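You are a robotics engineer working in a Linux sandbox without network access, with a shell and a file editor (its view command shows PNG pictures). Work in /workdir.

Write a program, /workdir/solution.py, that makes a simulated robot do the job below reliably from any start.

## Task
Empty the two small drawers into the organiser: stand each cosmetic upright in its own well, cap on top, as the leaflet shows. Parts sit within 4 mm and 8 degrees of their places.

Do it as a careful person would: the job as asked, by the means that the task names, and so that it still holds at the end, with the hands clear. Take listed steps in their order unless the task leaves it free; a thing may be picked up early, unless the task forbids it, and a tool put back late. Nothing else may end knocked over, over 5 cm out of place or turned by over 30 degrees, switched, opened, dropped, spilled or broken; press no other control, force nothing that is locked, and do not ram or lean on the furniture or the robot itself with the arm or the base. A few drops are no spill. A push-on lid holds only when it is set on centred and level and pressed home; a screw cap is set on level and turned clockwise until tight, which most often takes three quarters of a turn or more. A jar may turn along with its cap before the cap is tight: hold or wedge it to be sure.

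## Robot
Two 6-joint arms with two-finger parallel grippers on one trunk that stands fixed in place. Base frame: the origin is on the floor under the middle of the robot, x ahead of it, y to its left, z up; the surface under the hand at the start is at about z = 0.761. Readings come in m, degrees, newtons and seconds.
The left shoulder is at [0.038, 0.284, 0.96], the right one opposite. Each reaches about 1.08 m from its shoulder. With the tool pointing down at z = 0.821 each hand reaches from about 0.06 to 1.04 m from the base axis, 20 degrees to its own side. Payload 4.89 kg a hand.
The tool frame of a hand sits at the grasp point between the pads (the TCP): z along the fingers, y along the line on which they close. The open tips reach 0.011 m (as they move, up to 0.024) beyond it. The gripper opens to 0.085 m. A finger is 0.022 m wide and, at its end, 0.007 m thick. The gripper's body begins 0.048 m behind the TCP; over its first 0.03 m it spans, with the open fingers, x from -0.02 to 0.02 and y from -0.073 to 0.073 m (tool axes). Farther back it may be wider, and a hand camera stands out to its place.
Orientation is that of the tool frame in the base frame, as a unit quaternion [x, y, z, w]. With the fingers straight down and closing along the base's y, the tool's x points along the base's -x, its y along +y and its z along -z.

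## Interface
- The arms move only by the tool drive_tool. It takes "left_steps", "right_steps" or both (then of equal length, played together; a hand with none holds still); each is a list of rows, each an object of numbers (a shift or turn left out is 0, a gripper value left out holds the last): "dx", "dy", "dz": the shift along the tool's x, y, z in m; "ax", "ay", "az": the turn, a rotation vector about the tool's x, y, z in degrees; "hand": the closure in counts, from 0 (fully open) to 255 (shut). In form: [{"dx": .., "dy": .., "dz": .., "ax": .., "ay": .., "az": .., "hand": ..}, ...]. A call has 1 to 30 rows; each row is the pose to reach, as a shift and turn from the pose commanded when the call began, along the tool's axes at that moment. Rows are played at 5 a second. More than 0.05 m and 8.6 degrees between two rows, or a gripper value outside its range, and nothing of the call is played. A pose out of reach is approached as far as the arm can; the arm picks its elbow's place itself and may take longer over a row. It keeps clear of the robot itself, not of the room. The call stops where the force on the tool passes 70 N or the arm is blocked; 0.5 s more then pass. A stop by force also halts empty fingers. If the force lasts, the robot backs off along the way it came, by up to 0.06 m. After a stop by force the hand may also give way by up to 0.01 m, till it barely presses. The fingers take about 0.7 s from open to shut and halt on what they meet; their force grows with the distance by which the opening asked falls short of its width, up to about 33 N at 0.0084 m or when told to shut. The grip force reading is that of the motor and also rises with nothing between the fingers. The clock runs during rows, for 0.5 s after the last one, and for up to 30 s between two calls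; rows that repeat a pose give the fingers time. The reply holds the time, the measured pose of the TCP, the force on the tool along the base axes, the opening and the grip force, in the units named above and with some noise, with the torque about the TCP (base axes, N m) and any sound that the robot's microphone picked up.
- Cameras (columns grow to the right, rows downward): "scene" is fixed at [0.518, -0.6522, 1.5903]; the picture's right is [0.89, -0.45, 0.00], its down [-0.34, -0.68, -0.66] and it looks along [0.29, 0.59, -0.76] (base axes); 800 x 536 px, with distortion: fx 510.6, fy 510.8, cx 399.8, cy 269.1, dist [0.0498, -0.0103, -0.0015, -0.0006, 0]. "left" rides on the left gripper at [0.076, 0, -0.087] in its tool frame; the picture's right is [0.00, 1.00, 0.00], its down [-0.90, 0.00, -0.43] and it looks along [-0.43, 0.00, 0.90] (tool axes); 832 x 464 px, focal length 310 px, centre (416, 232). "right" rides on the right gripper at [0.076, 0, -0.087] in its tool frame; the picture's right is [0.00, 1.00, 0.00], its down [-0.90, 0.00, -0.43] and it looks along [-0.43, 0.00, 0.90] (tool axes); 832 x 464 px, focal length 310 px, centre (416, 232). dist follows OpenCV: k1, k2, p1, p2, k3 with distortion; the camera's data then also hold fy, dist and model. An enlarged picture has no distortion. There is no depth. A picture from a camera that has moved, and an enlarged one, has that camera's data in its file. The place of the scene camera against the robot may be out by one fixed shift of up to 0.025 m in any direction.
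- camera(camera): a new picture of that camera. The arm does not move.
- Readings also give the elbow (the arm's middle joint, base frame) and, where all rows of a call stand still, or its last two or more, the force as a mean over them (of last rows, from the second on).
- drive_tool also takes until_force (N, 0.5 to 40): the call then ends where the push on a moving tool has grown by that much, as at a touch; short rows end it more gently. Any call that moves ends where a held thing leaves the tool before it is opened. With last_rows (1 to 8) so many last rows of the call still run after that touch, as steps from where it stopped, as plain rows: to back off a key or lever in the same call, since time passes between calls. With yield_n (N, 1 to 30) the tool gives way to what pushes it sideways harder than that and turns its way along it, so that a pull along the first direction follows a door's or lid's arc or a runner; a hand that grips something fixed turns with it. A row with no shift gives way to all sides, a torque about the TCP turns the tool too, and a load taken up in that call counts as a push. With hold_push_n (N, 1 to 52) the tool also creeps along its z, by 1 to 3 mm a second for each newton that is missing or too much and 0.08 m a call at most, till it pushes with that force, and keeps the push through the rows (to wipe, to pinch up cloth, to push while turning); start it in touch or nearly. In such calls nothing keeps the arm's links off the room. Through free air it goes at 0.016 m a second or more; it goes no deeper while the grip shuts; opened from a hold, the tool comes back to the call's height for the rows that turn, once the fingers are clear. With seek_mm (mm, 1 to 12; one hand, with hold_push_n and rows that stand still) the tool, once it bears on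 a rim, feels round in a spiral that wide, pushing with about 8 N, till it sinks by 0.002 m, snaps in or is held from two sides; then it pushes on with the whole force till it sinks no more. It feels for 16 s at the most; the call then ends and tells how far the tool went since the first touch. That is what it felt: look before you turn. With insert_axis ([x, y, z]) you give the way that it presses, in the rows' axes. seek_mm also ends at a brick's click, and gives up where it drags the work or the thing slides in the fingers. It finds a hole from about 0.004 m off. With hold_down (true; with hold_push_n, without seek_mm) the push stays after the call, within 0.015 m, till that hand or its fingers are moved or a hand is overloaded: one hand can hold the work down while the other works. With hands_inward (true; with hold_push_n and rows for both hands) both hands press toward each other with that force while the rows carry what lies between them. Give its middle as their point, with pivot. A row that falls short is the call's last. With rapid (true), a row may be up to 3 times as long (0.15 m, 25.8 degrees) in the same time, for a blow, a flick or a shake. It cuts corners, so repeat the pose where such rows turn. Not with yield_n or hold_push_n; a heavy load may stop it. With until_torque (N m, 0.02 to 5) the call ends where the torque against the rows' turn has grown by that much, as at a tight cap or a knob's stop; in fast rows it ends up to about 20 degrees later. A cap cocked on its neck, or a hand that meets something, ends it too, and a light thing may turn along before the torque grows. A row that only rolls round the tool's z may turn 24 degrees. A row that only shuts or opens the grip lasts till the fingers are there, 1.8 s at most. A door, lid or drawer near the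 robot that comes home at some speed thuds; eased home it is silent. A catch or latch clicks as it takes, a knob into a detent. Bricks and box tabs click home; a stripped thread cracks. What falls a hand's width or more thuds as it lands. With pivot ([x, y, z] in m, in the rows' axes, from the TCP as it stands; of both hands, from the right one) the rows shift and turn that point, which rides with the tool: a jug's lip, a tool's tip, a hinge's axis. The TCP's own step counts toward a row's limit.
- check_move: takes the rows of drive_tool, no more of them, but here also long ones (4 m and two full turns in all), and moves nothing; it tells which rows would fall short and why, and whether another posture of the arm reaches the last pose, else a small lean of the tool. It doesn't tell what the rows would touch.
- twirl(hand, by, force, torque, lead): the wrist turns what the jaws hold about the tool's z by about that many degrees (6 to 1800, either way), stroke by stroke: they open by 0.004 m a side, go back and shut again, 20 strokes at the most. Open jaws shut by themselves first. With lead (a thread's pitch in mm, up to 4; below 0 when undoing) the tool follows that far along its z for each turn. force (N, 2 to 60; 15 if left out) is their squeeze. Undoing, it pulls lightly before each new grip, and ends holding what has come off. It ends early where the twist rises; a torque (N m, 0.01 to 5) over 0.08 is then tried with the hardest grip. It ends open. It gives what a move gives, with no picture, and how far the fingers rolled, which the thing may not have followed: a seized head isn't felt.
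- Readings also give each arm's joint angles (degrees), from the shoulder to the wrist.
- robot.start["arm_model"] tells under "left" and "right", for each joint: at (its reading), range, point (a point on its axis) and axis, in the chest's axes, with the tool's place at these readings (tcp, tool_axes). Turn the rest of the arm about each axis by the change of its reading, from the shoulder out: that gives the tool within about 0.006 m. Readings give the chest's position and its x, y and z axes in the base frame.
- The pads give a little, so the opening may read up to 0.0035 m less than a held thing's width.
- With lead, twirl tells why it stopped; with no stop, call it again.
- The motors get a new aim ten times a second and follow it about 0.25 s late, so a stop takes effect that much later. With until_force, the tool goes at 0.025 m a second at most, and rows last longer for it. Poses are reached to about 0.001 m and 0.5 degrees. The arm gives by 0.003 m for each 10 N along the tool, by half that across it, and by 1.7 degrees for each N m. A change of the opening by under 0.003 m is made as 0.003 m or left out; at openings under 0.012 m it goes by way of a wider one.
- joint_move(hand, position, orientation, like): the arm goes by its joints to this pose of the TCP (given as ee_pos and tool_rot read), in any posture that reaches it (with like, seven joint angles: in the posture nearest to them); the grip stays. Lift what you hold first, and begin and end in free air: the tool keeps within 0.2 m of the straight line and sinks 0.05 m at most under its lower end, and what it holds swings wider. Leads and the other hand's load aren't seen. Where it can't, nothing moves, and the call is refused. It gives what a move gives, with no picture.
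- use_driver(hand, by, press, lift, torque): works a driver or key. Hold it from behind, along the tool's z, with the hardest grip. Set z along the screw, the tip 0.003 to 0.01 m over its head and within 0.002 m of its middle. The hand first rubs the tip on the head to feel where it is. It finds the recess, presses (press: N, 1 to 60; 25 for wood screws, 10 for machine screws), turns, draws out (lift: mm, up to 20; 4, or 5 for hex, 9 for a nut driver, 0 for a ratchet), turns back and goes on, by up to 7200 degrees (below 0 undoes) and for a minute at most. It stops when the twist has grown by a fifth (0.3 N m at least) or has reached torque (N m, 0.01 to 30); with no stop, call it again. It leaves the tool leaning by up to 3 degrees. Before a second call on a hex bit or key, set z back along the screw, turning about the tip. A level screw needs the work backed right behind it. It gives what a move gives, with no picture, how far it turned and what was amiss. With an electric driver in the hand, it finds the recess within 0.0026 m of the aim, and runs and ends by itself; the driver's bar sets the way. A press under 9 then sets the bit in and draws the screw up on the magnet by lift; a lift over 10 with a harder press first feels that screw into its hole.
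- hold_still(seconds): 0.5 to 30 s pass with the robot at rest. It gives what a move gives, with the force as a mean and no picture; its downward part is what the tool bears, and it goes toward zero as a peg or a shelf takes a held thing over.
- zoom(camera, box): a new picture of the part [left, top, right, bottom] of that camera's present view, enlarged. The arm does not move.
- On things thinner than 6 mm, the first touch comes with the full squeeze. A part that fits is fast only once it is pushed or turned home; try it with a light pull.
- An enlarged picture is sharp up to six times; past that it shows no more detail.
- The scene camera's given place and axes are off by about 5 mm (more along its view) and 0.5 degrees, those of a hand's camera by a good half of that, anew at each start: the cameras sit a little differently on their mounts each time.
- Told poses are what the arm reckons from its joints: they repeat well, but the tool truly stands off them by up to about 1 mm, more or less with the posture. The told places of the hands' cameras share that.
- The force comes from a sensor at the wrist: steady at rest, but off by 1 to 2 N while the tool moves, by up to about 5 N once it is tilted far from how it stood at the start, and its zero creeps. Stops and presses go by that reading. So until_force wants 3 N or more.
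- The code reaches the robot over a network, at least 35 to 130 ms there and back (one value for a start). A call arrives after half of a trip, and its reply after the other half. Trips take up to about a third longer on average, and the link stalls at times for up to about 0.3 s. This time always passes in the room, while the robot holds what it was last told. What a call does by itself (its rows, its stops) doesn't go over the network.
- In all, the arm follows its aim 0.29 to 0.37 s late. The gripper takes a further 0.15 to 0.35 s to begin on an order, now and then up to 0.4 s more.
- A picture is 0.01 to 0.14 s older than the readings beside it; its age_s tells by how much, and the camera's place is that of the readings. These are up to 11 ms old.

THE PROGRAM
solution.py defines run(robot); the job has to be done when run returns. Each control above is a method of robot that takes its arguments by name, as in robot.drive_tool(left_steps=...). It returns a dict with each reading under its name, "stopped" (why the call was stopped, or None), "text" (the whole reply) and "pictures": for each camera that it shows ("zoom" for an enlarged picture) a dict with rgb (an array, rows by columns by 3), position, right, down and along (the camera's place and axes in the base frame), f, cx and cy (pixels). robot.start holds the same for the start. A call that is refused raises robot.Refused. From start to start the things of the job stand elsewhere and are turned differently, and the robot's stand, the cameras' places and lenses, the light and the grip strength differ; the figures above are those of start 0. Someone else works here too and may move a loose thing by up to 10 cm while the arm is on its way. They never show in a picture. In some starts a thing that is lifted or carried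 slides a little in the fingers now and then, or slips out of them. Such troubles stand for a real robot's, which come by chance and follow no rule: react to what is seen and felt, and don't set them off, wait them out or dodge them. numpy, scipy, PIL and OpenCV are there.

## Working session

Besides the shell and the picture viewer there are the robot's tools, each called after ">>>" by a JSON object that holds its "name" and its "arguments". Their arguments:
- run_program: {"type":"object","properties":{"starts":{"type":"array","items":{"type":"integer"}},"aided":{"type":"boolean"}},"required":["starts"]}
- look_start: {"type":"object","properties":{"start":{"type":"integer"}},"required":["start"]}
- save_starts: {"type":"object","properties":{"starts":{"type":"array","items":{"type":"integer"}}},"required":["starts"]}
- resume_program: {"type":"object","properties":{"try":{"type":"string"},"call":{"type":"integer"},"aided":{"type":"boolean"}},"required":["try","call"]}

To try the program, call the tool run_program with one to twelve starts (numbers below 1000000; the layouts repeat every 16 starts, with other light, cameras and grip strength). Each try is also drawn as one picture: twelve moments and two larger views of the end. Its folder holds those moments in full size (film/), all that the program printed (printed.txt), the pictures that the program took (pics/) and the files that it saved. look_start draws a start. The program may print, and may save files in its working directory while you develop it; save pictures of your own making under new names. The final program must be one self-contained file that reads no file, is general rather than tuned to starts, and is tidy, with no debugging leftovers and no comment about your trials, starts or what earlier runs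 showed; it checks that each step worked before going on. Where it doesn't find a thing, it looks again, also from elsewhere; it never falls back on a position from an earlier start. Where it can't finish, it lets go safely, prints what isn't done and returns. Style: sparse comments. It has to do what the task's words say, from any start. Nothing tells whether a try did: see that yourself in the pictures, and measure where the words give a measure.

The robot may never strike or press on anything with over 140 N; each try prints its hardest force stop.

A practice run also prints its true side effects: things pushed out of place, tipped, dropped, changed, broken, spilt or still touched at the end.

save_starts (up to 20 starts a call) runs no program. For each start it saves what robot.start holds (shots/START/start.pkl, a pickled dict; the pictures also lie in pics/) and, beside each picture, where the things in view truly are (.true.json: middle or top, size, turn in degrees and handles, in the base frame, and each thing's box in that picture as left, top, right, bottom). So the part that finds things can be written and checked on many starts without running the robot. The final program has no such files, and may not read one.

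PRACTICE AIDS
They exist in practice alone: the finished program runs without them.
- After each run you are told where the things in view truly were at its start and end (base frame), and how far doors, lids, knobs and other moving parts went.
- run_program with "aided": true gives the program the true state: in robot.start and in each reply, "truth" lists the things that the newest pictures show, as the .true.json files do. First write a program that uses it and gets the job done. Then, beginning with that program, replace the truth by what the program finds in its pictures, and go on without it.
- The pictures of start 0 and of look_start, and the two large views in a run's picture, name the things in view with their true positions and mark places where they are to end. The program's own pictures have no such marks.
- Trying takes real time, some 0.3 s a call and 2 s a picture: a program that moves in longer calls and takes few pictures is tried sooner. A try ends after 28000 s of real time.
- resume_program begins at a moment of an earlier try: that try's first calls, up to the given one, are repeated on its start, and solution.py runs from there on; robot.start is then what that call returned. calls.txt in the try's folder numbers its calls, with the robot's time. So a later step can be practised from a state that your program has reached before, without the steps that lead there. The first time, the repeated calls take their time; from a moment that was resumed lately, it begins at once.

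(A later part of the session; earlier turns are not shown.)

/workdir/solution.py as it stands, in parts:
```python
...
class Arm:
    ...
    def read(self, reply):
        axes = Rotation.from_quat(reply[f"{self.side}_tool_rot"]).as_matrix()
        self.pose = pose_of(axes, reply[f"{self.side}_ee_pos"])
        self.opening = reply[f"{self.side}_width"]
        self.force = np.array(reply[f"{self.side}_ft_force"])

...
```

```bash
cd /workdir && sed -n 1000,1500p solution.py
```

```text
        return rate


def in_sight(solids, points, eye, margin):
    """Those of the solids that come near a line from the eye to one of the points."""
    lines = eye + (points - eye) * np.linspace(0.6, 1, 9)[:, None, None]
    return [solid for solid in solids if distance_to(lines, [solid], margin).min() < margin]


def merit(evidence, poses, reach):
    """A score from 0 to 1 for poses close to these, over all pictures."""
    judges = [piece.judge(poses, reach) for piece in evidence]

    def score(poses):
        sums = sum(judge(poses) for judge in judges)
        edges, key_edges, paint, key_paint = sums[:, 0] / (sums[:, 1] + np.array([[0.08], [0.02], [0.04], [0.01]]))
        edges = edges * np.minimum(0.5 + 0.5 * sums[0, 1], 1)
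        return (0.8 * edges + 0.2 * key_edges) ** 0.6 * (0.1 + 0.45 * paint + 0.45 * key_paint) ** 0.4

    return score


def climb(evidence, poses, count):
    """Nudge each pose along the table toward a better score, and keep that many good ones, not all in one place."""
    item, score = evidence[0].item, merit(evidence, poses, 0.002)
    lengthwise = axis(poses) * [1, 1, 0] * (item.looks[0].high - item.looks[0].low)
    rating = score(poses)
    for size in np.geomspace(1, 0.4, 8):
        x, y, along, angle = RANDOM.standard_normal((4, len(poses))) * size
        middle = item.middle(poses)
        trial = moved(shift(0.004 * x, 0.004 * y, 0) @ yaw(4 * DEG * angle) @ moved(poses, -middle),
                      middle + 0.25 * along[:, None] * lengthwise)
        tried = score(trial)
        poses, rating = np.where((tried > rating)[:, None, None], trial, poses), np.maximum(tried, rating)
    middle = item.middle(poses)
    rivals = ((norm(middle - middle[:, None]) < 0.04) & (rating > rating[:, None])).sum(1)
    best = np.argsort(0.4 * rivals / count - rating)[:count]
    return poses[best], rating[best]


def refine(evidence, pose, spread, reaches, cost=lambda poses: 0):
    """The best pose near this one, from coarse to fine."""
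    item = evidence[0].item

    def settled(poses):
        return unspun(poses, pose) if item.round else poses

    for level, reach in enumerate(reaches):
        score = merit(evidence, pose[None], reach)
        pose = settled(optimise(lambda poses: score(settled(poses)) - cost(poses), pose, np.array(spread) / 3 ** level,
                                rounds=9, count=120 if level else 300, about=UP * item.length / 2)[0])
    return Find(pose, float(merit(evidence, pose[None], 0.0007)(pose[None])[0]))


def fit_in_hand(evidence, expected, pads):
    """The pose of a held cosmetic, which may have slid or turned between the pads."""
    item = evidence[0].item
    held = inverse(pads) @ expected

    def unlikely(poses):
        change = inverse(pads) @ poses @ inverse(held)
        across, along = origin(change)[:, 1], norm(origin(change)[:, ::2])
        skew, swivel = norm(change[:, 1, ::2]), change[:, 0, 2]
        return (0.005 * ((across / 0.0015) ** 2 + (skew / (1.5 * DEG)) ** 2)
                + 0.012 * np.log1p((along / 0.004) ** 2 + (swivel / (4 * DEG)) ** 2))

    span = np.arange(-0.016, 0.017, 0.004)
    x, z, angle = grid(span, span, np.arange(-30, 31, 5) * DEG)
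    slides = pads @ shift(x, 0, z) @ pitch(angle) @ held
    rating = merit(evidence, slides, 0.0015)(slides) - unlikely(slides)
    finds = [refine(evidence, pose, np.repeat([0.0015, 2 * DEG], 3), (0.001, 0.0004), unlikely)
             for pose in [expected, *slides[np.argsort(-rating)[:3]]]]
    return max(finds, key=lambda find: find.merit - unlikely(find.pose[None])[0])


class Table:
    """What is known of the table and of the things on it."""

    def __init__(self, organiser):
        self.organiser, self.board = organiser, organiser @ shift(-0.078, 0, 0)
        self.drawers, self.where = {}, {}
        # Until the table is mapped, the hands stay well above it and in front of the leaflet.
        self.furniture = [block(organiser, (-0.32, 0.6), (-1, 1), (-0.1, 0.11)),
                          block(organiser, (0.1, 0.6), (-1, 1), (0, 0.6))]

    def spot(self, x, y, z=0.0):
        return origin(self.organiser @ shift(x, y, z))

    def region(self, x, y, z=(0.0, 0.06)):
        return self.spot(*grid(x, y, z))

    def stretch(self, x, y):
        return self.region((x - 0.21, x + 0.17), (y - 0.15, y + 0.15), (0, 0.04))

    def seat(self, item):
        return self.organiser @ shift(*item.well)

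    def seated(self, item):
        if item not in self.where:
            return False
        pose, seat = self.where[item], self.seat(item)
        return norm(item.middle(pose) - item.middle(seat)) < 0.004 and apart(item.like(pose, seat), seat)[1] < 8 * DEG

    def floors(self):
        x, y = BOARD_HALF
        floors = [block(self.board, (-0.3, 0.8), (-1.2, 1.2), (-0.2, -BOARD_THICKNESS)),
                  block(self.board, (-x, x), (-y, y), (-0.05, 0))]
        x, y = DRAWER_HALF
        return floors + [block(pose, (-x, x), (-y, y), (-0.05, 0)) for pose in self.drawers.values()]

    def fixtures(self):
        return organiser_solids(self.organiser) + [wall for pose in self.drawers.values() for wall in drawer_walls(pose)]

    def things(self, but=None):
        return [solid for item, pose in self.where.items() if item is not but for solid in item.solids(pose)]

    def obstacles(self, but=None):
        """All that the hands keep clear of; a cosmetic that is not in sight may be in its well."""
        unseen = [item for item in ITEMS if item not in self.where]
        return (self.fixtures() + self.furniture + self.things(but)
                + [solid for item in unseen for solid in item.solids(self.seat(item))])

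    def support(self, points):
        """The height of the surface under each point."""
        heights = np.full(points.shape[:-1], self.board[2, 3] - BOARD_THICKNESS)
        for solid in self.floors() + organiser_solids(self.organiser):
            over = (np.abs((points - origin(solid.pose)) @ solid.pose[:3, :2]) < solid.half[:2]).all(-1)
            heights = np.where(over, np.maximum(heights, solid.pose[2, 3] + solid.half[2]), heights)
        return heights

    def put(self, item, poses):
        return moved(poses, (self.support(item.middle(poses)) - item.lowest(poses))[..., None] * UP)

    def has_room(self, item, poses):
        spine = item.balls(poses)[..., 1:-1, :3]
        return distance_to(spine, self.fixtures() + self.things(item), 0.01).min(-1) > 0.002

    def covers(self, points):
        x, y, _ = apply(inverse(self.board), points).T
        return (x > -0.25) & (x < 0.29) & (np.abs(y) < 0.56)

    def guesses(self, evidence):
        """Resting poses that would explain the patches of the cosmetic's key colour."""
        view, item, key = evidence.view, evidence.item, evidence.item.looks[0]
        pixels = evidence.spots()
        pixels = pixels[self.covers(view.at_height(pixels, self.board[2, 3] + 0.02))][:8, None]
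        ways = item.resting(24)
        height = np.full((len(pixels), len(ways)), self.board[2, 3] + 0.02)
        to_key = axis(ways) * (0.4 * key.low + 0.6 * key.high)
        for _ in range(3):
            poses = self.put(item, moved(ways, view.at_height(pixels, height) - to_key))
            height = (origin(poses) + to_key)[..., 2]
        return poses.reshape(-1, 4, 4)

    def evidence(self, item, views, near, state="loose"):
        return [Evidence(view, item, near, self.fixtures() + self.things(item), state) for view in views]

    def locate(self, item, views, near):
        """Likely poses of the cosmetic in the pictures, the best first."""
        evidence = self.evidence(item, views, near)
        if not evidence:
            return []
        last = self.put(item, self.where.get(item, self.board))
        poses = np.concatenate([[last]] + [self.guesses(piece) for piece in evidence])
        for count in (150, 50):
            poses, rating = climb(evidence, poses, count)
        rating[~self.has_room(item, poses)] = 0
        finds = []
        least = max(0.7 * rating.max(), 0.2)
        while len(finds) < 5 and rating.max() >= least:
            pose = poses[rating.argmax()]
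            rating[(norm(origin(poses) - origin(pose)) < 0.008) & (axis(poses) @ axis(pose) > 0.9)
                   & (item.round | (np.abs(poses[:, :3, 0] @ pose[:3, 0]) > 0.8))] = 0
            finds.append(refine(evidence, pose, [0.003, 0.003, 0, 0, 0, 5 * DEG], (0.001,)))
        finds = best_first(finds)
        return [self.polish(evidence, find.pose) for find in finds[:1]] + finds[1:]

    def in_well(self, item, views, seat):
        """How well the pictures bear out that the cosmetic stands at that seat."""
        evidence = self.evidence(item, views, item.middle(seat), "seated")

        def play(poses):
            return np.maximum(norm(item.middle(poses) - item.middle(seat)) / 0.003 - 1, 0)

        return refine(evidence, seat, np.repeat([0.0005, 1 * DEG], 3), (0.0007,), play).merit if evidence else 0

    def polish(self, evidence, pose):
        """Fit a resting pose finely, and let it lean if the pictures clearly say so."""
        item = evidence[0].item
        flat = refine(evidence, pose, [0.001, 0.001, 0, 0, 0, 1.5 * DEG], (0.0005,))
        if sum(piece.view.shows(item.corners(pose), piece.solids).any() for piece in evidence) < 2:
            return flat
        floor = self.support(item.corners(pose)).min() - 0.001
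        free = refine(evidence, flat.pose, np.repeat([0.002, 7 * DEG], 3), (0.0015, 0.0006),
                      lambda poses: 50 * np.maximum(floor - item.lowest(poses), 0))
        return free if free.merit > flat.merit + 0.04 else flat


# ---------------------------------------------------------------- moving and looking about

SURE, LIKELY, PLAUSIBLE = 0.56, 0.48, 0.38


class Cell:
    """The robot and what it knows of the table."""

    def __init__(self, robot):
        self.robot = robot
        self.arms = [Arm(robot, "left"), Arm(robot, "right")]
        self.scene = Camera(robot, "scene")
        self.camera = {arm: Camera(robot, arm.side, arm) for arm in self.arms}
        self.cameras = [self.scene, *self.camera.values()]
        self.table, self.mapped = None, False
        self.rest, self.last_seen, self.guessed = {}, {}, {item: [] for item in ITEMS}

    def other(self, arm):
        return self.arms[arm is self.arms[0]]

    def robot_balls(self):
        return np.vstack([arm.balls(arm.pose, arm.opening) for arm in self.arms])

    def around(self, arm, but=None):
        other = self.other(arm)
        return self.table.obstacles(but) + self.table.floors() + other.solids(other.pose)

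    def picture(self, camera, points=None):
        """A list with the camera's view of the points, or of all that it sees; empty if they are out of view."""
        box = [0, 0, *map(int, camera.size)] if points is None else camera.box(points)
        if box is None:
            return []
        reply = call(self.robot, "zoom", camera=camera.name, box=box)
        return [View(camera, reply["pictures"]["zoom"], self.robot_balls())]

    def pictures(self, points=None):
        return [view for camera in self.cameras for view in self.picture(camera, points)]

    def route(self, arm, goal, opening, load=None, item=None):
        """Poses that lead to the goal through free air; load is what the hand holds, as balls."""
        solids = self.around(arm, item)

        def gaps(poses):
            balls = arm.balls(poses, opening)
            if load is not None:
                balls = np.concatenate([balls, place_balls(poses, load)], -2)
            return clearance(balls, solids)

        def detour(pose, lift, back):
            x, y, _ = origin(pose)
            return pose_of(pose[:3, :3], [min(x, far - back), y, top + lift])

        ends = np.array([arm.pose, goal])
        if arm.slack(goal) < -3 * DEG or clearance(arm.balls(goal, opening), self.table.floors() + self.table.furniture) < 0:
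            raise Trouble(f"the {arm.side} arm cannot go there")
        end_gaps = gaps(ends) - 0.002
        far, _, top = origin(ends).max(0)
        sizes = product((0, 0.02, 0.04, 0.07, 0.1, 0.16), (0, 0.04, 0.08, 0.13, 0.2))
        ways = [[]] + [[detour(pose, *size) for pose in ends]
                       for size in sorted(sizes, key=lambda size: 2.5 * size[0] + size[1])]
        best = (-0.008, None)
        for way in ways:
            stops = [arm.pose] + [pose for pose in way if arm.slack(pose) > 0] + [goal]
            poses = np.concatenate([arm.sweep(a, b) for a, b in zip(stops, stops[1:])])
            from_ends = norm(origin(poses)[:, None] - origin(ends))
            spare = (gaps(poses) - np.minimum(0.018, (end_gaps + 0.15 * from_ends).min(1))).min()
            if spare >= 0:
                return poses
            best = max(best, (spare, poses), key=lambda option: option[0])
        if best[1] is None or gaps(best[1]).min() < min(0.003, end_gaps.min()):
            raise Trouble(f"no free way for the {arm.side} arm")
        return best[1]

    def travel(self, arm, goal, opening=None, load=None, item=None):
        distance, angle = apart(arm.pose, goal)
        if distance < 0.003 and angle < 1 * DEG and (opening is None or abs(opening - arm.opening) < 0.003):
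            return
        stopped = arm.drive(self.route(arm, goal, max(arm.opening, opening or 0), load, item), opening)
        if stopped:
            raise Trouble(f"the {arm.side} arm stopped: {stopped}")

    def viewpoint(self, arm, target, distance, tilt, roll=0.0, bearing=None):
        """A clear pose that aims the arm's camera at the target, as near as can be to the one described."""
        bearing = heading(target - arm.base) if bearing is None else bearing
        off = np.array(grid(np.arange(-40, 41, 10) * DEG, np.arange(-20, 41, 5) * DEG, [-0.05, 0, 0.05, 0.1]))
        poses = yaw(bearing + off[0]) @ pitch(np.pi - tilt - off[1]) @ yaw(roll)
        eyes = poses @ self.camera[arm].seat
        poses = moved(poses, target - origin(eyes) - (distance + off[2])[:, None] * axis(eyes))
        order = np.argsort(norm(off.T * [1, 1, 5]))
        poses = poses[order[arm.slack(poses[order]) > 8 * DEG]]
        solids = self.around(arm)
        for first in range(0, len(poses), 20):
            some = poses[first:first + 20]
            clear = clearance(arm.balls(some, FULL_OPENING), solids) > 0.025
            if clear.any():
                return some[clear.argmax()]
        raise Trouble(f"no place to look from for the {arm.side} arm")

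    def find_organiser(self):
        """Locate the organiser from several sides, which also tells how the cameras are mounted."""
        table = self.table = Table(guess_organiser(self.pictures()))
        matches = []

        def count(camera):
            return sum(view.camera is camera for view, _ in matches)

        def look(camera):
            frame = table.region((-0.11, 0, 0.11), (-0.14, 0, 0.14), (0.01, 0.06))
            if camera is self.scene and (count(camera) or camera.sees(frame, self.robot_balls()) < 0.8):
                return
            for view in self.picture(camera, frame):
                seen, match, share = register(view, acquire(view, table.organiser, 0.04), np.repeat([0.01, DEG], 3))
                if share > 0.6:
                    if not matches:
                        table.organiser = shift(*origin(seen)) @ yaw(heading(seen[:3, 0]))
                    matches.append((view, match))

        look(self.scene)
        for arm in self.arms:
            self.travel(arm, self.viewpoint(arm, table.spot(-0.1, -arm.inward * 0.36), 0.46, 5 * DEG, bearing=0))
        for arm in self.arms:
            aside = arm.pose
            for tilt, roll in ((45, 80), (0, 0), (15, -80)):
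                self.travel(arm, self.viewpoint(arm, table.spot(0, 0, 0.04), 0.33, tilt * DEG, arm.inward * roll * DEG))
                look(self.camera[arm])
            self.rest[arm] = self.viewpoint(arm, table.spot(-0.02, 0, 0.04), 0.48, 30 * DEG,
                                            bearing=heading(table.organiser[:3, 0]) + arm.inward * 58 * DEG)
            self.travel(arm, self.rest[arm])
            look(self.camera[arm])
            look(self.scene)
            self.travel(arm, aside)
            look(self.scene)
        if any(count(camera) < 2 for camera in self.camera.values()):
            raise Trouble("the organiser was not found")
        for _ in range(2):
            table.organiser = calibrate(matches, table.organiser)
            matches = [(view, match_organiser(view, view.pose, table.organiser, 3, ())) for view, _ in matches]
        self.table = Table(table.organiser)
        for camera in self.cameras:
            whites = [white for view, _ in matches if view.camera is camera for white in balance(view, table.organiser)]
            if len(whites) > 2:
                camera.white = np.median(whites, 0)

    def onlookers(self, item, pose):
        balls, points = self.robot_balls(), np.vstack([item.balls(pose)[:, :3], item.corners(pose, -0.003)])
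        return [camera for camera in self.cameras if camera.sees(points, balls) > 0.25]

    def close_ups(self, item, pose, margin=0.02):
        return [view for camera in self.onlookers(item, pose) for view in self.picture(camera, item.corners(pose, margin))]

    def well_views(self, item, pose):
        """Pictures of the cosmetic and its well, each placed by how the organiser appears in it."""
        table, views = self.table, []
        frame = np.vstack([item.corners(pose, 0.008),
                           apply(table.seat(item), vectors(*grid((-0.04, 0.04), (-0.04, 0.04), WELL_DEPTH)))])
        for camera in self.onlookers(item, pose):
            for view in self.picture(camera, frame):
                seen, _, share = register(view, table.organiser, np.repeat([0.001, 0.15 * DEG], 3), table.things())
                if share > 0.55:
                    view.pose = table.organiser @ inverse(seen) @ view.pose
                    views.append(view)
        return views

    def follow_organiser(self):
        """Find the organiser again, with all that stands in it, in case it was shifted. True if it was seen."""
        table, fits = self.table, []
        seated = list(filter(table.seated, ITEMS))
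        for view in self.pictures(table.region((-0.17, 0.17), (-0.19, 0.19))):
            rough = acquire(view, table.organiser, 0.1)
            rough[2, 3] = table.organiser[2, 3]
            solids = [solid for item in seated for solid in item.solids(rough @ shift(*item.well))]
            pose, match, share = register(view, rough, np.array([0.01, 0.01, 0, 0, 0, 2 * DEG]), solids)
            if share > 0.6:
                fits.append(Find(pose, share * min(match[3], 150)))
        if fits:
            table.organiser = best_first(fits)[0].pose
            table.where.update({item: table.seat(item) for item in seated})
        return bool(fits)

    def overview(self, arm, y, swing, x=-0.02):
        """A picture by this arm of the stretch of table round that place."""
        target = self.table.spot(x, y)
        bearing = arm.inward * swing
        self.travel(arm, self.viewpoint(arm, target, 0.42, abs(swing) / 5, bearing=bearing), FULL_OPENING)
        return self.picture(self.camera[arm], self.table.stretch(x, y))

    def examine(self, item, pose):
        finds = self.table.locate(item, self.close_ups(item, pose), item.middle(pose))
        return finds[0] if finds else Find(pose, 0)

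    def identify(self, items, stretches):
        """Note the cosmetics that show for sure in groups of pictures, or on a closer look.

        Returns the finds that stay doubtful.
        """
        table, doubtful = self.table, []
        finds = [(find, item) for item in items for stretch in stretches for find in table.locate(item, *stretch)]
        tried = {item: [] for item in items}
        for find, item in sorted(finds, key=lambda pair: -pair[0].merit):
            if (item in table.where or find.merit < 0.28 or not table.has_room(item, find.pose)
                    or len(tried[item]) == 3 or item.count_near(find.pose, tried[item])):
                continue
            tried[item].append(find.pose)
            if find.merit < SURE:
                find = self.examine(item, find.pose)
            if find.merit < SURE:
                doubtful.append(find)
            else:
                table.where[item] = self.last_seen[item] = find.pose
        return doubtful

    def confirm(self, item, pose):
        """Look closely for the cosmetic; the farther from the pose it seems, the surer the find has to be."""
        seen, score = self.examine(item, pose)
        self.table.where.pop(item, None)
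        if score > np.interp(norm(origin(seen) - origin(pose)), (0.004, 0.005, 0.03), (PLAUSIBLE, LIKELY, SURE)):
            self.table.where[item] = seen
        if score > SURE:
            self.last_seen[item] = seen
        return item in self.table.where

    def check_well(self, item):
        """Look whether the cosmetic stands in its well, and note which way up."""
        table = self.table
        seat, views = table.seat(item), self.close_ups(item, table.seat(item), 0.01)
        upright, inverted = (table.in_well(item, views, pose) for pose in (seat, seat @ item.flip))
        if max(upright, inverted) > PLAUSIBLE:
            table.where[item] = seat @ item.flip if inverted > max(upright + 0.05, 0.5) else seat
        return max(upright, inverted) > PLAUSIBLE

    def survey_drawer(self, arm):
        """Find the drawer on this arm's side, and return the pictures taken of it."""
        table, y = self.table, -0.27 * arm.inward
        views = self.overview(arm, y, 50 * DEG)
        for swing, x, least in ((0, -0.02, 0.45), (25 * DEG, -0.1, 0.4)):
            views += self.overview(arm, y, swing, x)
            drawer, score = find_drawer(views, table.organiser, -arm.inward)
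            if score > least:
                table.drawers[arm] = drawer
                break
        if arm not in table.drawers:
            raise Trouble(f"the {arm.side} drawer was not found")
        return views + self.picture(self.scene, table.stretch(-0.02, y))

    def map_table(self):
        table = self.table
        back = table.region((0.15, 0.4), (-0.3, 0.35), (0, 0.45))
        leaflet_views, stretches = self.picture(self.scene, back), []
        for arm in self.arms:
            self.park(arm)
            leaflet_views += self.picture(self.camera[arm], back)
            stretches.append((self.survey_drawer(arm), origin(table.drawers[arm])))
        leaflet, score = find_leaflet(leaflet_views, table.organiser)
        table.furniture = leaflet_solids(leaflet) if score > 0.45 else table.furniture[1:]
        self.identify(ITEMS, stretches)
        self.mapped = True
        for item in ITEMS:
            if item not in table.where:
                self.search(item)

    def park(self, arm):
        try:
            self.travel(arm, self.rest[arm], FULL_OPENING)
        except Trouble:
            if arm.pose[2, 3] < self.rest[arm][2, 3]:
                arm.rise()
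            self.travel(arm, self.rest[arm])

    def stand_back(self):
        for arm in sorted(self.arms, key=lambda arm: -apart(arm.pose, self.rest[arm])[0]):
            self.park(arm)
        self.follow_organiser()

    def search(self, item):
        """Look for a cosmetic all over the table, nearest to where it last was first."""
        table = self.table
        x, last, _ = origin(inverse(table.organiser) @ self.last_seen.get(item, table.organiser))
        self.stand_back()
        table.where.pop(item, None)
        if self.check_well(item):
            return
        frame = table.region((x - 0.12, x + 0.12), (last - 0.12, last + 0.12))
        doubtful = self.identify([item], [(self.pictures(frame), table.spot(x, last))])
        places = [(y, arm) for y in sorted((-0.27, 0, 0.27), key=lambda y: abs(y - last))
                  for arm in self.arms if arm.inward * y <= 0]
        for swing, x, least in ((0, -0.02, 0.51), (20, 0.1, 0.48), (50, -0.02, 0.45), (-30, -0.1, 0.4)):
            for y, arm in places:
                if item in table.where:
                    return
                with suppress(Trouble):
                    self.park(self.other(arm))
                    views = self.overview(arm, y, swing * DEG, x) + self.picture(self.scene, table.stretch(x, y))
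                    doubtful += self.identify([item], [(views, table.spot(x, y))])
            fresh = [Find(pose, score - 0.04 * item.count_near(pose, self.guessed[item])) for pose, score in doubtful]
            for pose, score in best_first(fresh):
                if score > least and item not in table.where:
                    table.where[item] = pose
                    self.guessed[item].append(pose)

    def recover(self, item):
        """Find a cosmetic again, and also what is near it and may have been disturbed."""
        table = self.table
        self.search(item)
```

```bash
cd /workdir && sed -n 1500,1960p solution.py
```

```text
        self.search(item)
        places = [item.middle(poses[item]) for poses in (table.where, self.last_seen) if item in poses]
        for arm in self.arms:
            if any(norm(place - origin(table.drawers[arm])) < 0.18 for place in places):
                self.park(self.other(arm))
                self.survey_drawer(arm)
        near = [other for other, pose in table.where.items() if other is not item and not table.seated(other)
                and any(norm(other.middle(pose) - place) < 0.11 for place in places)]
        for other in [other for other in near if not self.confirm(other, table.where[other])]:
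            self.search(other)


# ---------------------------------------------------------------- choosing how to hold a cosmetic

# How much wider than a cosmetic the fingers open.
WIDE, NARROW = 0.012, 0.007
Grips = namedtuple("Grips", "tools widths costs")
# The cosmetic's pose before and after a move, and the tool's pose in the cosmetic's frame.
Move = namedtuple("Move", "cost arm start end grip width spare to_well")

PALM_BALLS = np.vstack([BODY_BALLS, MM * np.array([(x, y, -37, 10) for x in (-12, 0, 12) for y in (-12, 12)])])


def pad_contact(item, tips, sideways):
    """For each pose of the fingertips: the width gripped, and which points of a pad touch."""
    across, back = grid(np.linspace(-0.011, 0.011, 23), np.linspace(0, 0.036, 25))
    pad = apply(tips, vectors(across, 0, -back))
    off, height = norm(pad[..., :2]), pad[..., 2]
    thickest, full = np.zeros(len(tips)), np.zeros(height.shape)
    for part in item.shape:
        wide, thick = np.where(sideways[:, None], part.half[::-1], part.half).T[..., None]
        curve = np.maximum(off - wide + part.rounding, 0)
        inside = np.minimum(height - part.low, part.high - height)
        here = thick - part.rounding + np.sqrt(np.maximum(part.rounding ** 2 - curve ** 2, 0))
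        thickest = np.maximum(thickest, (here * (inside > -0.003) * (off < wide)).max(1))
        full = np.maximum(full, thick * (inside > 0.002) * (curve < 0.0008))
    touch = (full >= thickest[:, None] - 1e-6) & (full > 0)
    return 2 * full.max(1), np.ma.array(height, mask=~touch), np.ma.array(back + 0 * height, mask=~touch)


@lru_cache(None)
def side_grips(item):
    """Firm grips on a cosmetic, with the hand on its -x side or, for an oblong one, also on its -y side."""
    bites = np.unique(np.minimum([item.half[0] - 0.004, item.half[0] - 0.0022, 0.011, 0.016], 0.016))
    slope, flip, height, bite, spin = grid(np.r_[0, 15:160:10] * DEG, (0, np.pi),
                                           np.arange(0.006, item.length, 0.004), bites, (0, np.pi / 2)[:2 - item.round])
    tips = yaw(spin) @ moved(pitch(np.pi - slope) @ yaw(flip), vectors(bite - 0.011 * np.abs(np.cos(slope)), 0, height))
    widths, heights, backs = pad_contact(item, tips, spin > 0)
    tools = tips @ shift(0, 0, -tip_reach(widths))
    span, middle = (heights.max(1) - heights.min(1)).filled(0), heights.mean(1).filled(0)
    costs = (40 * np.maximum(0.02 - span, 0) + 60 * np.maximum(0.011 - bite, 0)
             + 12 * np.abs(middle - 0.55 * item.shape[0].high) + 0.2 * (flip > 0) * np.sin(slope)
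             + (not item.round) * (middle > item.shape[0].high))
    good = ((span > 0.009) & (backs.mean(1).filled(1) < 0.018)
            & (clearance(place_balls(tools, PALM_BALLS), item.solids(np.eye(4))) > 0.004))
    return Grips(tools[good], widths[good], costs[good])


def end_grips(item):
    """Grips from foot to cap, for a cosmetic that lies against something."""
    flip, skew, aside, bite = grid((0, np.pi), (0, -5 * DEG, 5 * DEG), np.linspace(-7, 7, 5) * MM,
                                   np.array([1, 4, 7, 13]) * MM)
    tools = (shift(bite, aside, item.length / 2) @ pitch(np.pi / 2) @ yaw(np.pi / 2 + flip + skew)
             @ shift(0, 0, -tip_reach(item.length)))
    costs = 1.5 + 8 * np.abs(skew) + 100 * np.abs(aside) + 150 * np.maximum(0.01 - bite, 0)
    fits = (bite < item.half[0]) & (item.length + NARROW < FULL_OPENING)
    return Grips(tools, np.full(len(tools), item.length), np.where(fits, costs, np.inf))


@lru_cache(None)
def closing_balls(width, spare):
    closed = finger_balls(width)
    return np.vstack([finger_balls(width + spare), closed[closed[:, 3] < 0.004]])


def room(arm, tools, fingers, solids, floors):
    """The least gap round the hand at each pose; the fingertips alone may come close to a floor."""
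    fingers = place_balls(tools, fingers)
    rest = np.concatenate([place_balls(tools, BODY_BALLS), arm.link_balls(tools)], -2) + [0, 0, 0, 0.005]
    gaps = np.minimum(clearance(fingers, solids, 0.012), clearance(rest, solids + floors, 0.012))
    return np.where(clearance(fingers, floors, 0.012) > 0.001, gaps, -1)


class Holds:
    """The cost of each grip and spin by which an arm could hold a cosmetic at one pose."""

    def __init__(self, cell, arm, item, pose, spare, grips):
        self.arm, self.item, self.spare, self.grips = arm, item, spare, grips
        other = cell.other(arm)
        self.solids, self.floors = cell.table.obstacles(item) + other.solids(cell.rest[other]), cell.table.floors()
        if item.round and np.sin(lean(pose)) > 0.1:
            pose = unspun(pose, pitch(np.pi / 2))
        self.poses = pose @ yaw(np.arange(0, 360, 15 if item.round else 180) * DEG)
        self.tools = self.poses @ self.grips.tools[:, None]
        sound = (self.tools[..., 2, 2] < -0.25) & (np.abs(self.tools[..., 2, 1]) < 0.6)
        tools = self.tools[sound]
        slack = np.minimum(arm.slack(tools), arm.slack(moved(tools, HOVER * UP)))
        swing, roll = arm.joints(tools).T[4:]
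        costs = (0.8 * np.exp(-np.maximum(slack, 0) / (10 * DEG)) + 0.3 * np.cos(swing) ** 2 + 0.03 * np.abs(roll)
                 + np.abs(tools[:, 2, 1]) + (1 + tools[:, 2, 2]) ** 2)
        across = arm.inward * origin(inverse(cell.table.organiser) @ pose)[1] > 0.13
        self.costs = np.full(sound.shape, np.inf)
        self.costs[sound] = np.where(slack > 0, costs + 2 * across, np.inf)
        self.checked = np.isinf(self.costs)

    def check(self, other_costs):
        """Add the cost of tight room to the most promising holds that still lack it."""
        promise = np.where(self.checked, np.inf, self.costs + other_costs[:, None])
        chosen = np.argsort(promise, None)[:min(120, np.isfinite(promise).sum())]
        if not len(chosen):
            return
        chosen = np.unravel_index(chosen, promise.shape)
        fingers = np.array([closing_balls(width, self.spare) for width in self.grips.widths[chosen[0]]])
        gaps = np.ones(len(fingers))
        for rise in (0, 0.012, 0.032, HOVER):
            free = gaps > 0.001
            if free.any():
                solids = self.solids + (self.item.solids(self.poses[0]) if rise == HOVER else [])
                tools = moved(self.tools[chosen][free], rise * UP)
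                gaps[free] = np.minimum(gaps[free], room(self.arm, tools, fingers[free], solids, self.floors))
        self.costs[chosen] += np.where(gaps > 0.001, 2.5 * np.exp(-np.abs(gaps) / 0.0025), np.inf)
        self.checked[chosen] = True


def cheapest_move(start, end, limit, to_well):
    grips = start.grips
    while True:
        first, last = start.costs.min(1), end.costs.min(1)
        totals = grips.costs + first + last
        grip = totals.argmin()
        if totals[grip] >= limit:
            return None
        a, b = start.costs[grip].argmin(), end.costs[grip].argmin()
        if start.checked[grip, a] and end.checked[grip, b]:
            return Move(totals[grip], start.arm, start.poses[a], end.poses[b], grips.tools[grip],
                        grips.widths[grip], start.spare, to_well)
        start.check(grips.costs + last)
        end.check(grips.costs + start.costs.min(1))


def stopovers(table, item):
    """Poses on the board in front of the organiser in which the cosmetic can be put down."""
    ways = item.resting(12)
    ways = ways[ways[:, 2, 2] > -0.5] if item.round else ways[np.abs(ways[:, 2, 0]) > 0.5]
    ways = moved(ways, -axis(ways) * item.length / 2)
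    places = table.region((-0.165, -0.19, -0.14), (0, 0.04, -0.04, 0.08, -0.08), [0.01])
    gaps = distance_to(places, table.obstacles(item), 0.08)
    return table.put(item, moved(ways, places[gaps.argmax()]))


def landing(cell, arm, item, grip, width, poses):
    """The best of the poses, spun as needed, in which the cosmetic can be let go from the present grip."""
    best, limit = None, np.inf
    now = arm.joints(arm.pose)
    for pose in poses:
        holds = Holds(cell, arm, item, pose, NARROW, Grips(grip[None], np.array([width]), np.zeros(1)))
        holds.check(np.zeros(1))
        costs = holds.costs[0] + norm(arm.joints(holds.tools[0]) - now)
        if costs.min() < limit:
            best, limit = holds.poses[costs.argmin()], costs.min()
    return best


def plan(cell, item, failed):
    """The first move on the cheapest way to the well, by way of the board if the grip has to change.

    Grips close to those that failed count as dearer. None if there is no room for any grip.
    """
    poses = [cell.table.where[item], cell.table.seat(item), *stopovers(cell.table, item)]
    between = range(2, len(poses))
    ways = [(0, 1)] + [(0, a, 1) for a in between]
    long_ways = [(0, a, b, 1) for a in between for b in between if a != b]

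    @lru_cache(None)
    def holds(arm, place, spare, kind):
        grips = kind(item)
        dearer = sum(0.7 * np.exp(-(norm(origin(grips.tools) - origin(grip)) / 0.012) ** 2) for grip in failed)
        return Holds(cell, arm, item, poses[place], NARROW if place == 1 else spare,
                     grips._replace(costs=grips.costs + dearer))

    for options, spare, first in ((ways, WIDE, side_grips), (ways, NARROW, side_grips), (ways, NARROW, end_grips),
                                  (long_ways, NARROW, side_grips), (long_ways, NARROW, end_grips)):
        best, limit = None, np.inf
        for way in options:
            moves, cost = [], len(way)
            for a, b, kind in zip(way, way[1:], (first, side_grips, side_grips)):
                choice = [cheapest_move(holds(arm, a, spare, kind), holds(arm, b, spare, kind), limit - cost, b == 1)
                          for arm in cell.arms]
                if not any(choice):
                    break
                moves.append(min(filter(None, choice), key=lambda move: move.cost))
                cost += moves[-1].cost
            else:
                best, limit = moves[0], cost
        if best:
            return best
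    return None


def ways_out(table, item):
    """The few directions that lead a cosmetic soonest into open space, and how good each is."""
    ways, steps = yaw(np.arange(0, 360, 5) * DEG), np.linspace(0, 0.2, 41)[:, None]
    poses = moved(table.where[item], steps[..., None] * ways[:, :3, 0])
    gaps = clearance(item.balls(poses), table.obstacles(item))
    free = np.minimum.accumulate(gaps) > np.minimum(gaps[0], 0) - 0.003
    merits = np.where(free, gaps - 0.08 * steps, -1)[1:].max(0)
    best = np.argsort(-merits)[:8]
    return ways[best], merits[best]


def plan_drag(cell, item):
    """An arm, a pose with its shut fingertips on top of the cosmetic, and a stroke toward open space."""
    table, pose = cell.table, cell.table.where[item]
    ways, merits = ways_out(table, item)
    plumb = origin(item.shape[0].solid(pose).pose) + np.arange(0, 0.1, MM)[:, None] * UP
    top = plumb[distance_to(plumb, item.solids(pose), MM) < 0][-1]
    count = 2000
    way, quarters = RANDOM.integers((len(ways), 4), size=(count, 2)).T
    offsets = RANDOM.uniform(-1, 1, (count, 3)) * (0.007, 0.004, 0)
    along = RANDOM.uniform(-0.3, 0.3, (count, 1)) * item.shape[0].high * np.sin(lean(pose)) * axis(pose)
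    tilts = RANDOM.normal(0, 8 * DEG, (count, 3)) * (1, 1, 0)
    tips = moved(turn(tilts) @ ways[way] @ yaw(quarters * np.pi / 2), top + along) @ shift(*offsets.T)
    tools, ahead = tips @ shift(0, 0, -tip_reach(0)), ways[way, :3, 0]
    # A round one rolls, and falls behind the fingertips by half their way.
    behind = np.where(quarters % 2, 0.0055, 0.0095) - dot(origin(tips) - top - along, ahead)
    rolling = item.round * np.abs(np.cross(axis(pose), ahead)[:, 2])
    strokes = np.minimum(2 * behind / (rolling + 0.01), 0.04)[:, None] * ahead
    worth = norm(strokes) + 2 * merits[way] - 0.2 * norm(along) - 0.5 * norm(offsets) - 0.03 * norm(tilts)
    options = []
    for arm in cell.arms:
        solids = table.obstacles(item) + cell.other(arm).solids(cell.rest[cell.other(arm)])
        clear = [(room(arm, poses, finger_balls(0), solids, table.floors()) > 0.001) & (arm.slack(poses) > 5 * DEG)
                 for poses in (moved(tools, by) for by in (HOVER * UP, 0.02 * UP, 0, strokes / 2, strokes))]
        options += [(worth[i] - 0.01 * norm(top - arm.base), arm, tools[i], strokes[i])
                    for i in np.flatnonzero(np.all(clear, 0))]
    if not options or top[2] - item.lowest(pose) > 0.05:
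        raise Trouble("there is no room to take hold of it")
    return max(options, key=lambda option: option[0])[1:]


# ---------------------------------------------------------------- the job

SQUEEZE = 0.01


class Carry:
    """One move of one cosmetic, from reaching for it to letting go."""

    def __init__(self, cell, item, move):
        self.cell, self.table, self.item, self.move, self.arm = cell, cell.table, item, move, move.arm
        self.held = inverse(move.grip)

    def holding(self):
        return self.arm.asked < self.move.width and self.arm.opening > self.arm.asked + 0.003

    def height(self):
        pose = self.arm.pose @ self.held
        return pose[2, 3] - self.table.put(self.item, pose)[2, 3]

    def check_hold(self):
        self.cell.last_seen[self.item] = self.table.where[self.item] = self.arm.pose @ self.held
        if not self.holding():
            raise Trouble("it has left the fingers")

    def reach(self):
        """Go above the cosmetic and look. True if it still lies as the move was planned for."""
        cell, arm, item, move = self.cell, self.arm, self.item, self.move
        cell.park(cell.other(arm))
        cell.travel(arm, moved(move.start @ move.grip, HOVER * UP), move.width + move.spare)
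        if not cell.confirm(item, move.start):
            return False
        distance, angle = apart(move.start, item.like(self.table.where[item], move.start))
        return distance < 0.003 and angle < 3 * DEG

    def take(self):
        arm, move = self.arm, self.move
        goal = self.item.like(self.table.where[self.item], move.start) @ move.grip
        above = moved(goal, (HOVER - 0.005) * UP)
        arm.drive(np.concatenate([arm.line(above), arm.line(goal, 0.004, above)]), until_force=TOUCH)
        if apart(arm.pose, goal)[0] > 0.003:
            raise Trouble("the fingers met something on the way down")
        arm.set_opening(move.width - SQUEEZE)
        if abs(arm.opening - move.width) > 0.005:
            arm.set_opening(move.width + move.spare)
            raise Trouble("the fingers did not close on it squarely")
        arm.drive(arm.line(moved(goal, HOVER * UP), 0.01))
        self.check_hold()

    def bring(self, pose):
        try:
            self.cell.travel(self.arm, pose @ inverse(self.held), load=self.item.balls(self.held), item=self.item)
        finally:
            self.check_hold()

    def measure(self, views):
        """See how the cosmetic sits in the fingers."""
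        arm, item = self.arm, self.item
        expected = arm.pose @ self.held
        if views:
            pose, score = fit_in_hand(self.table.evidence(item, views, item.middle(expected), "held"), expected,
                                      arm.pose @ shift(0, 0, tip_reach(arm.opening) - 0.01))
            if score > PLAUSIBLE:
                self.held = inverse(arm.pose) @ pose

    def landing(self, poses):
        now = self.arm.pose @ self.held
        return landing(self.cell, self.arm, self.item, inverse(self.held), self.arm.opening,
                       [self.item.like(pose, now) for pose in poses])

    def lower(self, goal, start, force=TOUCH):
        """Go down to the goal until something is touched. Returns how far short the tool stopped."""
        arm = self.arm
        above = moved(goal, start * UP)
        arm.drive(np.concatenate([arm.line(above, 0.005), arm.line(goal, 0.0015, above)]), until_force=force)
        self.check_hold()
        return arm.pose[2, 3] - goal[2, 3]

    def insert(self):
        arm, item = self.arm, self.item
        self.bring(moved(self.move.end, (WELL_DEPTH + 0.025) * UP))
        for _ in range(6):
            views = self.cell.well_views(item, arm.pose @ self.held)
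            if not views and not self.cell.follow_organiser():
                raise Trouble("the organiser is not to be seen")
            self.measure(views)
            seen, seat = arm.pose @ self.held, self.landing([self.table.seat(item)])
            if seat is None:
                raise Trouble("it has slid too far in the fingers")
            if norm((origin(seen) - origin(seat))[:2]) > 0.004 or apart(seen, seat)[1] > 4 * DEG:
                self.bring(moved(seat, (WELL_DEPTH + 0.02) * UP))
            elif self.lower(moved(seat, MM * UP) @ inverse(self.held), WELL_DEPTH + 0.005, PUSH) < 0.008:
                return
            else:
                arm.drive(arm.line(moved(seat, (WELL_DEPTH + 0.012) * UP) @ inverse(self.held), 0.005))
                self.check_hold()
        raise Trouble("it would not go into its well")

    def set_down(self, choices):
        """Put the cosmetic down in the first kind of pose that its grip allows, or else back where it came from."""
        arm, item = self.arm, self.item
        for look in range(4):
            place = next((place for place in map(self.landing, choices) if place is not None), None)
            if place is None:
                break
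            distance, angle = apart(arm.pose @ self.held, moved(place, 0.03 * UP))
            if look and distance < 0.012 and angle < 6 * DEG:
                self.lower(place @ inverse(self.held), 0.008)
                return
            self.bring(moved(place, 0.03 * UP))
            self.measure(self.cell.close_ups(item, arm.pose @ self.held))
        taken = self.move.start @ self.move.grip
        self.bring(moved(taken, HOVER * UP) @ self.held)
        self.lower(taken, 0.02)

    def let_go(self, spare):
        arm = self.arm
        if self.holding():
            arm.set_opening(max(arm.opening, self.move.width) + spare)
        arm.rise()

    def give_up(self):
        """Put down what is still held, and take the hand away."""
        try:
            if self.holding():
                self.set_down([stopovers(self.table, self.item)])
        finally:
            if self.holding():
                self.arm.drive(self.arm.line(moved(self.arm.pose, -self.height() * UP), 0.004), until_force=TOUCH)
            self.let_go(NARROW)

    def do(self):
        move = self.move
        if not self.reach():
            return
        try:
            self.take()
            if move.to_well:
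                self.insert()
            else:
                self.set_down([[move.end], stopovers(self.table, self.item)])
        except Trouble:
            self.give_up()
            raise
        self.let_go(NARROW if move.to_well else move.spare)
        if move.to_well and not self.cell.check_well(self.item):
            raise Trouble("it is not to be seen in its well")


def drag(cell, item):
    """Press lightly on a cosmetic that cannot be gripped, and draw it a little toward open space."""
    arm, start, stroke = plan_drag(cell, item)
    pose = cell.table.where[item]
    cell.park(cell.other(arm))
    cell.travel(arm, moved(start, HOVER * UP), 0)
    arm.drive(arm.line(moved(start, -0.005 * UP), 0.003), until_force=TOUCH)
    touched = abs(arm.pose[2, 3] - start[2, 3] - 0.002) < 0.0065
    if touched:
        arm.drive(arm.line(moved(arm.pose, stroke), 0.002), hold_push_n=TOUCH / 2)
    arm.rise()
    cell.park(arm)
    if not touched:
        raise Trouble("the fingertips did not come down on it")
    cell.confirm(item, moved(pose, stroke / (1 + item.round)))


def stow(cell, item, lost):
    """Bring a cosmetic to its well, and look for it anew after each setback."""
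    table = cell.table
    setbacks, failed = 0, []
    for _ in range(20):
        move = None
        try:
            if lost or item not in table.where:
                cell.recover(item)
                lost = False
            if item not in table.where or table.seated(item):
                return
            move = plan(cell, item, failed)
            if move is None:
                drag(cell, item)
            else:
                Carry(cell, item, move).do()
        except Trouble as trouble:
            print(f"{item.name}: {trouble}")
            setbacks, lost = setbacks + 1, True
            failed += [move.grip] if move else []
            if setbacks == 5:
                return


def run(robot):
    cell, missing, doubted = Cell(robot), ITEMS, False
    for _ in range(3):
        try:
            if not cell.mapped:
                cell.find_organiser()
                cell.map_table()
            for item in missing:
                stow(cell, item, doubted)
            missing, doubted = [item for item in ITEMS if not cell.table.seated(item)], True
            cell.stand_back()
            missing = [item for item in ITEMS if not (cell.check_well(item) and cell.table.seated(item))]
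            if not missing:
                return
        except Trouble as trouble:
            print(f"Setback: {trouble}")
    for item in missing:
        print(f"Not done: the {item.name} is not in its well.")
```

```bash
cd /workdir && awk 'length>120{print FILENAME": "FNR": "length}' src/*.py; cat > dev/unused.py <<'E'
import ast,re,collections
src=open('solution.py').read()
t=ast.parse(src)
names=collections.Counter(re.findall(r'[A-Za-z_]\w*',src))
for n in ast.walk(t):
    if isinstance(n,(ast.FunctionDef,ast.ClassDef)) and names[n.name]<2: print('unused def',n.name)
    if isinstance(n,ast.Name) and isinstance(n.ctx,ast.Store) and names[n.id]<2: print('unused name',n.id,n.lineno)
    if isinstance(n,ast.Attribute) and isinstance(n.ctx,ast.Store) and not any(isinstance(m,ast.Attribute) and m.attr==n.attr and isinstance(m.ctx,ast.Load) for m in ast.walk(t)): print('unused attr',n.attr,n.lineno)
    if isinstance(n,(ast.Import,ast.ImportFrom)):
        for a in n.names:
            if names[a.asname or a.name]<2: print('unused import',a.name)
for f in ast.walk(t):
    if isinstance(f,ast.FunctionDef):
        st={m.id for m in ast.walk(f) if isinstance(m,ast.Name) and isinstance(m.ctx,ast.Store)}|{a.arg for a in f.args.args}
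        ld={m.id for m in ast.walk(f) if isinstance(m,ast.Name) and isinstance(m.ctx,ast.Load)}
        for x in st-ld-{'_','self'}: print('unused local',f.name,x)
E
python3 dev/unused.py; cat dev/t19.py; time python3 dev/t19.py 17 40 2>&1 | tail -45
```

```text
src/2_items.py: 134: 121
src/5_fixtures.py: 43: 122
src/6_find.py: 212: 121
src/7_cell.py: 54: 125
src/7_cell.py: 149: 123
unused def run
unused attr force 404
unused local fit_in_hand item
# random awkward resting poses: which way out does the planner find?
from off import *
import collections
n=int(sys.argv[1]); N=int(sys.argv[2]); rng=np.random.default_rng(n)
D=pickle.load(open(glob.glob(f'runs/00[67]_start{n}/survey.pkl')[0],'rb')); org=D['org']; tr=D['truth']; c=fake_cell(n,org); tb=c.table
for a in c.arms: tb.drawers[a]=find_drawer(unpack(D[a.side])[:2],org,-a.inward)[0]
tb.furniture=leaflet_solids(find_leaflet(unpack(D['leaf']),org)[0])
home={it:tb.put(it,true_pose(it,tr[it.name])) for it in ITEMS}
def surf(it):
    return np.vstack([p.at(outline(p.half)[0],s) for p in it.shape for s in np.linspace(0,1,7)])
for k in range(N):
    i=rng.integers(12); it=ITEMS[i]; tb.where={o:(tb.seat(o) if j<i else home[o]) for j,o in enumerate(ITEMS)}
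    S=surf(it); obs=tb.obstacles(it); gap=lambda P: distance_to(apply(P,S),obs,.01).min(-1)
    while True:
        R=yaw(rng.uniform(0,7))@pitch(np.pi/2+it.droop); sh=rng.uniform(0,1)**3; mid=it.middle(home[it])*(1-sh)+sh*tb.spot(-.1,0)+np.r_[rng.normal(0,.04,2),0]
        P=tb.put(it,moved(R,mid-axis(R)*it.length/2))
        if gap(P)>0: break
    side=np.cross(axis(P),UP)*rng.choice([-1,1]); stuck=0
    for s in range(rng.integers(10,200) if it.round and not it.droop else rng.integers(1,40)):   # roll on, turning along what it meets
        m=it.middle(P); a=np.array([0,1.5,-1.5,3,-3])*DEG; Q=moved(yaw(a)@moved(P,-m),m+side*MM); g=gap(Q)>0
        if not g.any(): stuck=1; break
        P=tb.put(it,Q[g.argmax()]); side=yaw(a[g.argmax()])[:3,:3]@side
    tb.where[it]=P; s=f"{it.name[:6]} {apply(inverse(org),it.middle(P)[None])[0][:2]*1e3//1} {'stuck' if stuck else ''}"; t0=time.time(); kind=''
    try:
        for d in range(8):
            m=plan(c,it,[])
            if m: kind+='E' if m.width==it.length else 'S'; s+=' '+describe(m); break
            arm,st,stroke=plan_drag(c,it); kind+='d'; P=tb.where[it]; al=axis(P)*(stroke@axis(P)); tb.where[it]=tb.put(it,moved(P,al+(stroke-al)*(.5 if it.round else 1))); s+=f' {norm(stroke)*1e3:.0f}'
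    except Trouble as e: kind+='X'
    print(kind,s,f'{time.time()-t0:.1f}s',flush=True)
E bluebe [-132.  381.] stuck l c3.19 b90 h38 e7 w76 sl66,51 r-84,-3 S 6.1s
S lilac  [ -21. -312.]  r c1.21 b65 h46 e3 w15 sl43,41 r121,8 W 0.9s
S banana [-112. -322.]  r c0.95 b55 h38 e1 w19 sl38,49 r118,-1 W 0.6s
X musk o [-161.  325.] stuck 5.2s
S lotus  [-66. -31.]  l c0.89 b115 h42 e0 w32 sl44,56 r-20,-3 S 1.9s
S aprico [-148. -321.]  r c1.22 b65 h50 e3 w15 sl39,46 r-97,-5 W 0.9s
S musk o [-97. 322.] stuck l c1.28 b65 h58 e4 w22 sl22,29 r6,9 W 0.5s
E night  [  0. 369.] stuck l c1.64 b90 h22 e13 w45 sl48,53 r95,-3 S 1.9s
S lotus  [ -20. -229.]  r c0.44 b105 h34 e4 w32 sl54,58 r-4,49 S 1.1s
S melon  [ 17. 294.]  l c0.35 b95 h42 e6 w19 sl41,45 r-43,-33 S 2.8s
S melon  [-170.  -72.]  l c1.01 b55 h38 e1 w19 sl22,41 r-148,12 W 0.7s
S banana [-102. -222.] stuck r c0.83 b95f h18 e6 w19 sl49,56 r-1,43 S 3.5s
S mint n [-58. 302.]  l c1.54 b65 h54 e3 w15 sl20,24 r35,29 W 1.1s
E brick  [ -52. -161.] stuck r c3.15 b90 h33 e7 w66 sl46,59 r-93,-15 S 4.4s
E brick  [-91. -75.] stuck r c3.20 b90 h33 e7 w66 sl53,59 r4,-15 S 6.5s
E bluebe [-117.  381.] stuck l c3.07 b90 h38 e7 w76 sl64,51 r-85,-3 S 5.9s
X lotus  [-98. -41.] stuck 2.0s
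E musk o [-90. 163.] stuck l c3.03 b90 h33 e7 w66 sl51,51 r112,-3 S 5.3s
S aprico [-158. -352.]  r c1.21 b65 h50 e3 w15 sl26,46 r-21,-5 W 0.4s
S aprico [ -37. -305.]  r c1.13 b55 h46 e2 w15 sl31,49 r-139,5 W 0.4s
S lotus  [ -13. -216.]  r c0.54 b95 h42 e6 w32 sl24,60 r118,47 S 1.1s
S lime r [ -81. -294.] stuck r c0.16 b95 h54 e15 w44 sl54,60 r80,-45 S 1.8s
S night  [ 30. 280.] stuck l c0.96 b85 h6 e15 w44 sl26,36 r59,-32 S 1.4s
S night  [ 20. 314.]  l c0.30 b85f h22 e15 w44 sl44,46 r-17,-3 S 1.5s
S lotus  [ -41. -255.]  r c0.84 b115 h22 e2 w32 sl45,50 r-80,51 S 1.3s
X night  [ 39. 360.] stuck 1.9s
S brick  [-147. -120.]  r c2.34 b85f h58 e6 w18 sl65,63 r14,-47 S 4.1s
E musk o [-188.  256.] stuck l c3.25 b90 h33 e7 w66 sl67,52 r16,-3 S 7.3s
S melon  [-296.   72.]  l c0.89 b55 h38 e1 w19 sl45,41 r-40,12 W 0.6s
S lilac  [  29. -349.]  r c0.15 b115 h22 e6 w24 sl43,55 r38,50 S 2.2s
X musk o [-82. -58.] stuck 4.6s
S mint n [-43. 270.]  l c1.17 b55 h46 e2 w15 sl29,44 r-89,-3 W 0.8s
S musk o [-267.   87.]  l c0.70 b55 h42 e2 w22 sl41,34 r-54,1 W 0.4s
S mint n [-88. 320.] stuck l c0.62 b105 h54 e7 w15 sl61,47 r6,-33 S 2.6s
S musk o [-268.  -39.]  r c0.72 b55 h42 e2 w22 sl36,50 r-74,2 W 0.4s
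S melon  [-331.   70.]  l c0.87 b55 h38 e1 w19 sl47,41 r-33,12 W 0.6s
E bluebe [-189.  275.] stuck l c3.07 b90 h38 e7 w76 sl67,51 r14,-3 S 7.9s
S mint n [-39. 266.]  l c1.79 b65f h50 e3 w15 sl59,19 r7,-151 W 1.7s
S mint n [  3. 265.]  l c1.17 b55 h46 e2 w15 sl29,44 r-94,-3 W 0.7s
S bluebe [-82. 301.]  l c0.84 b55 h42 e1 w19 sl43,47 r47,-2 W 0.4s
real	1m39.666s
user	1m40.161s
sys	0m0.357s
```

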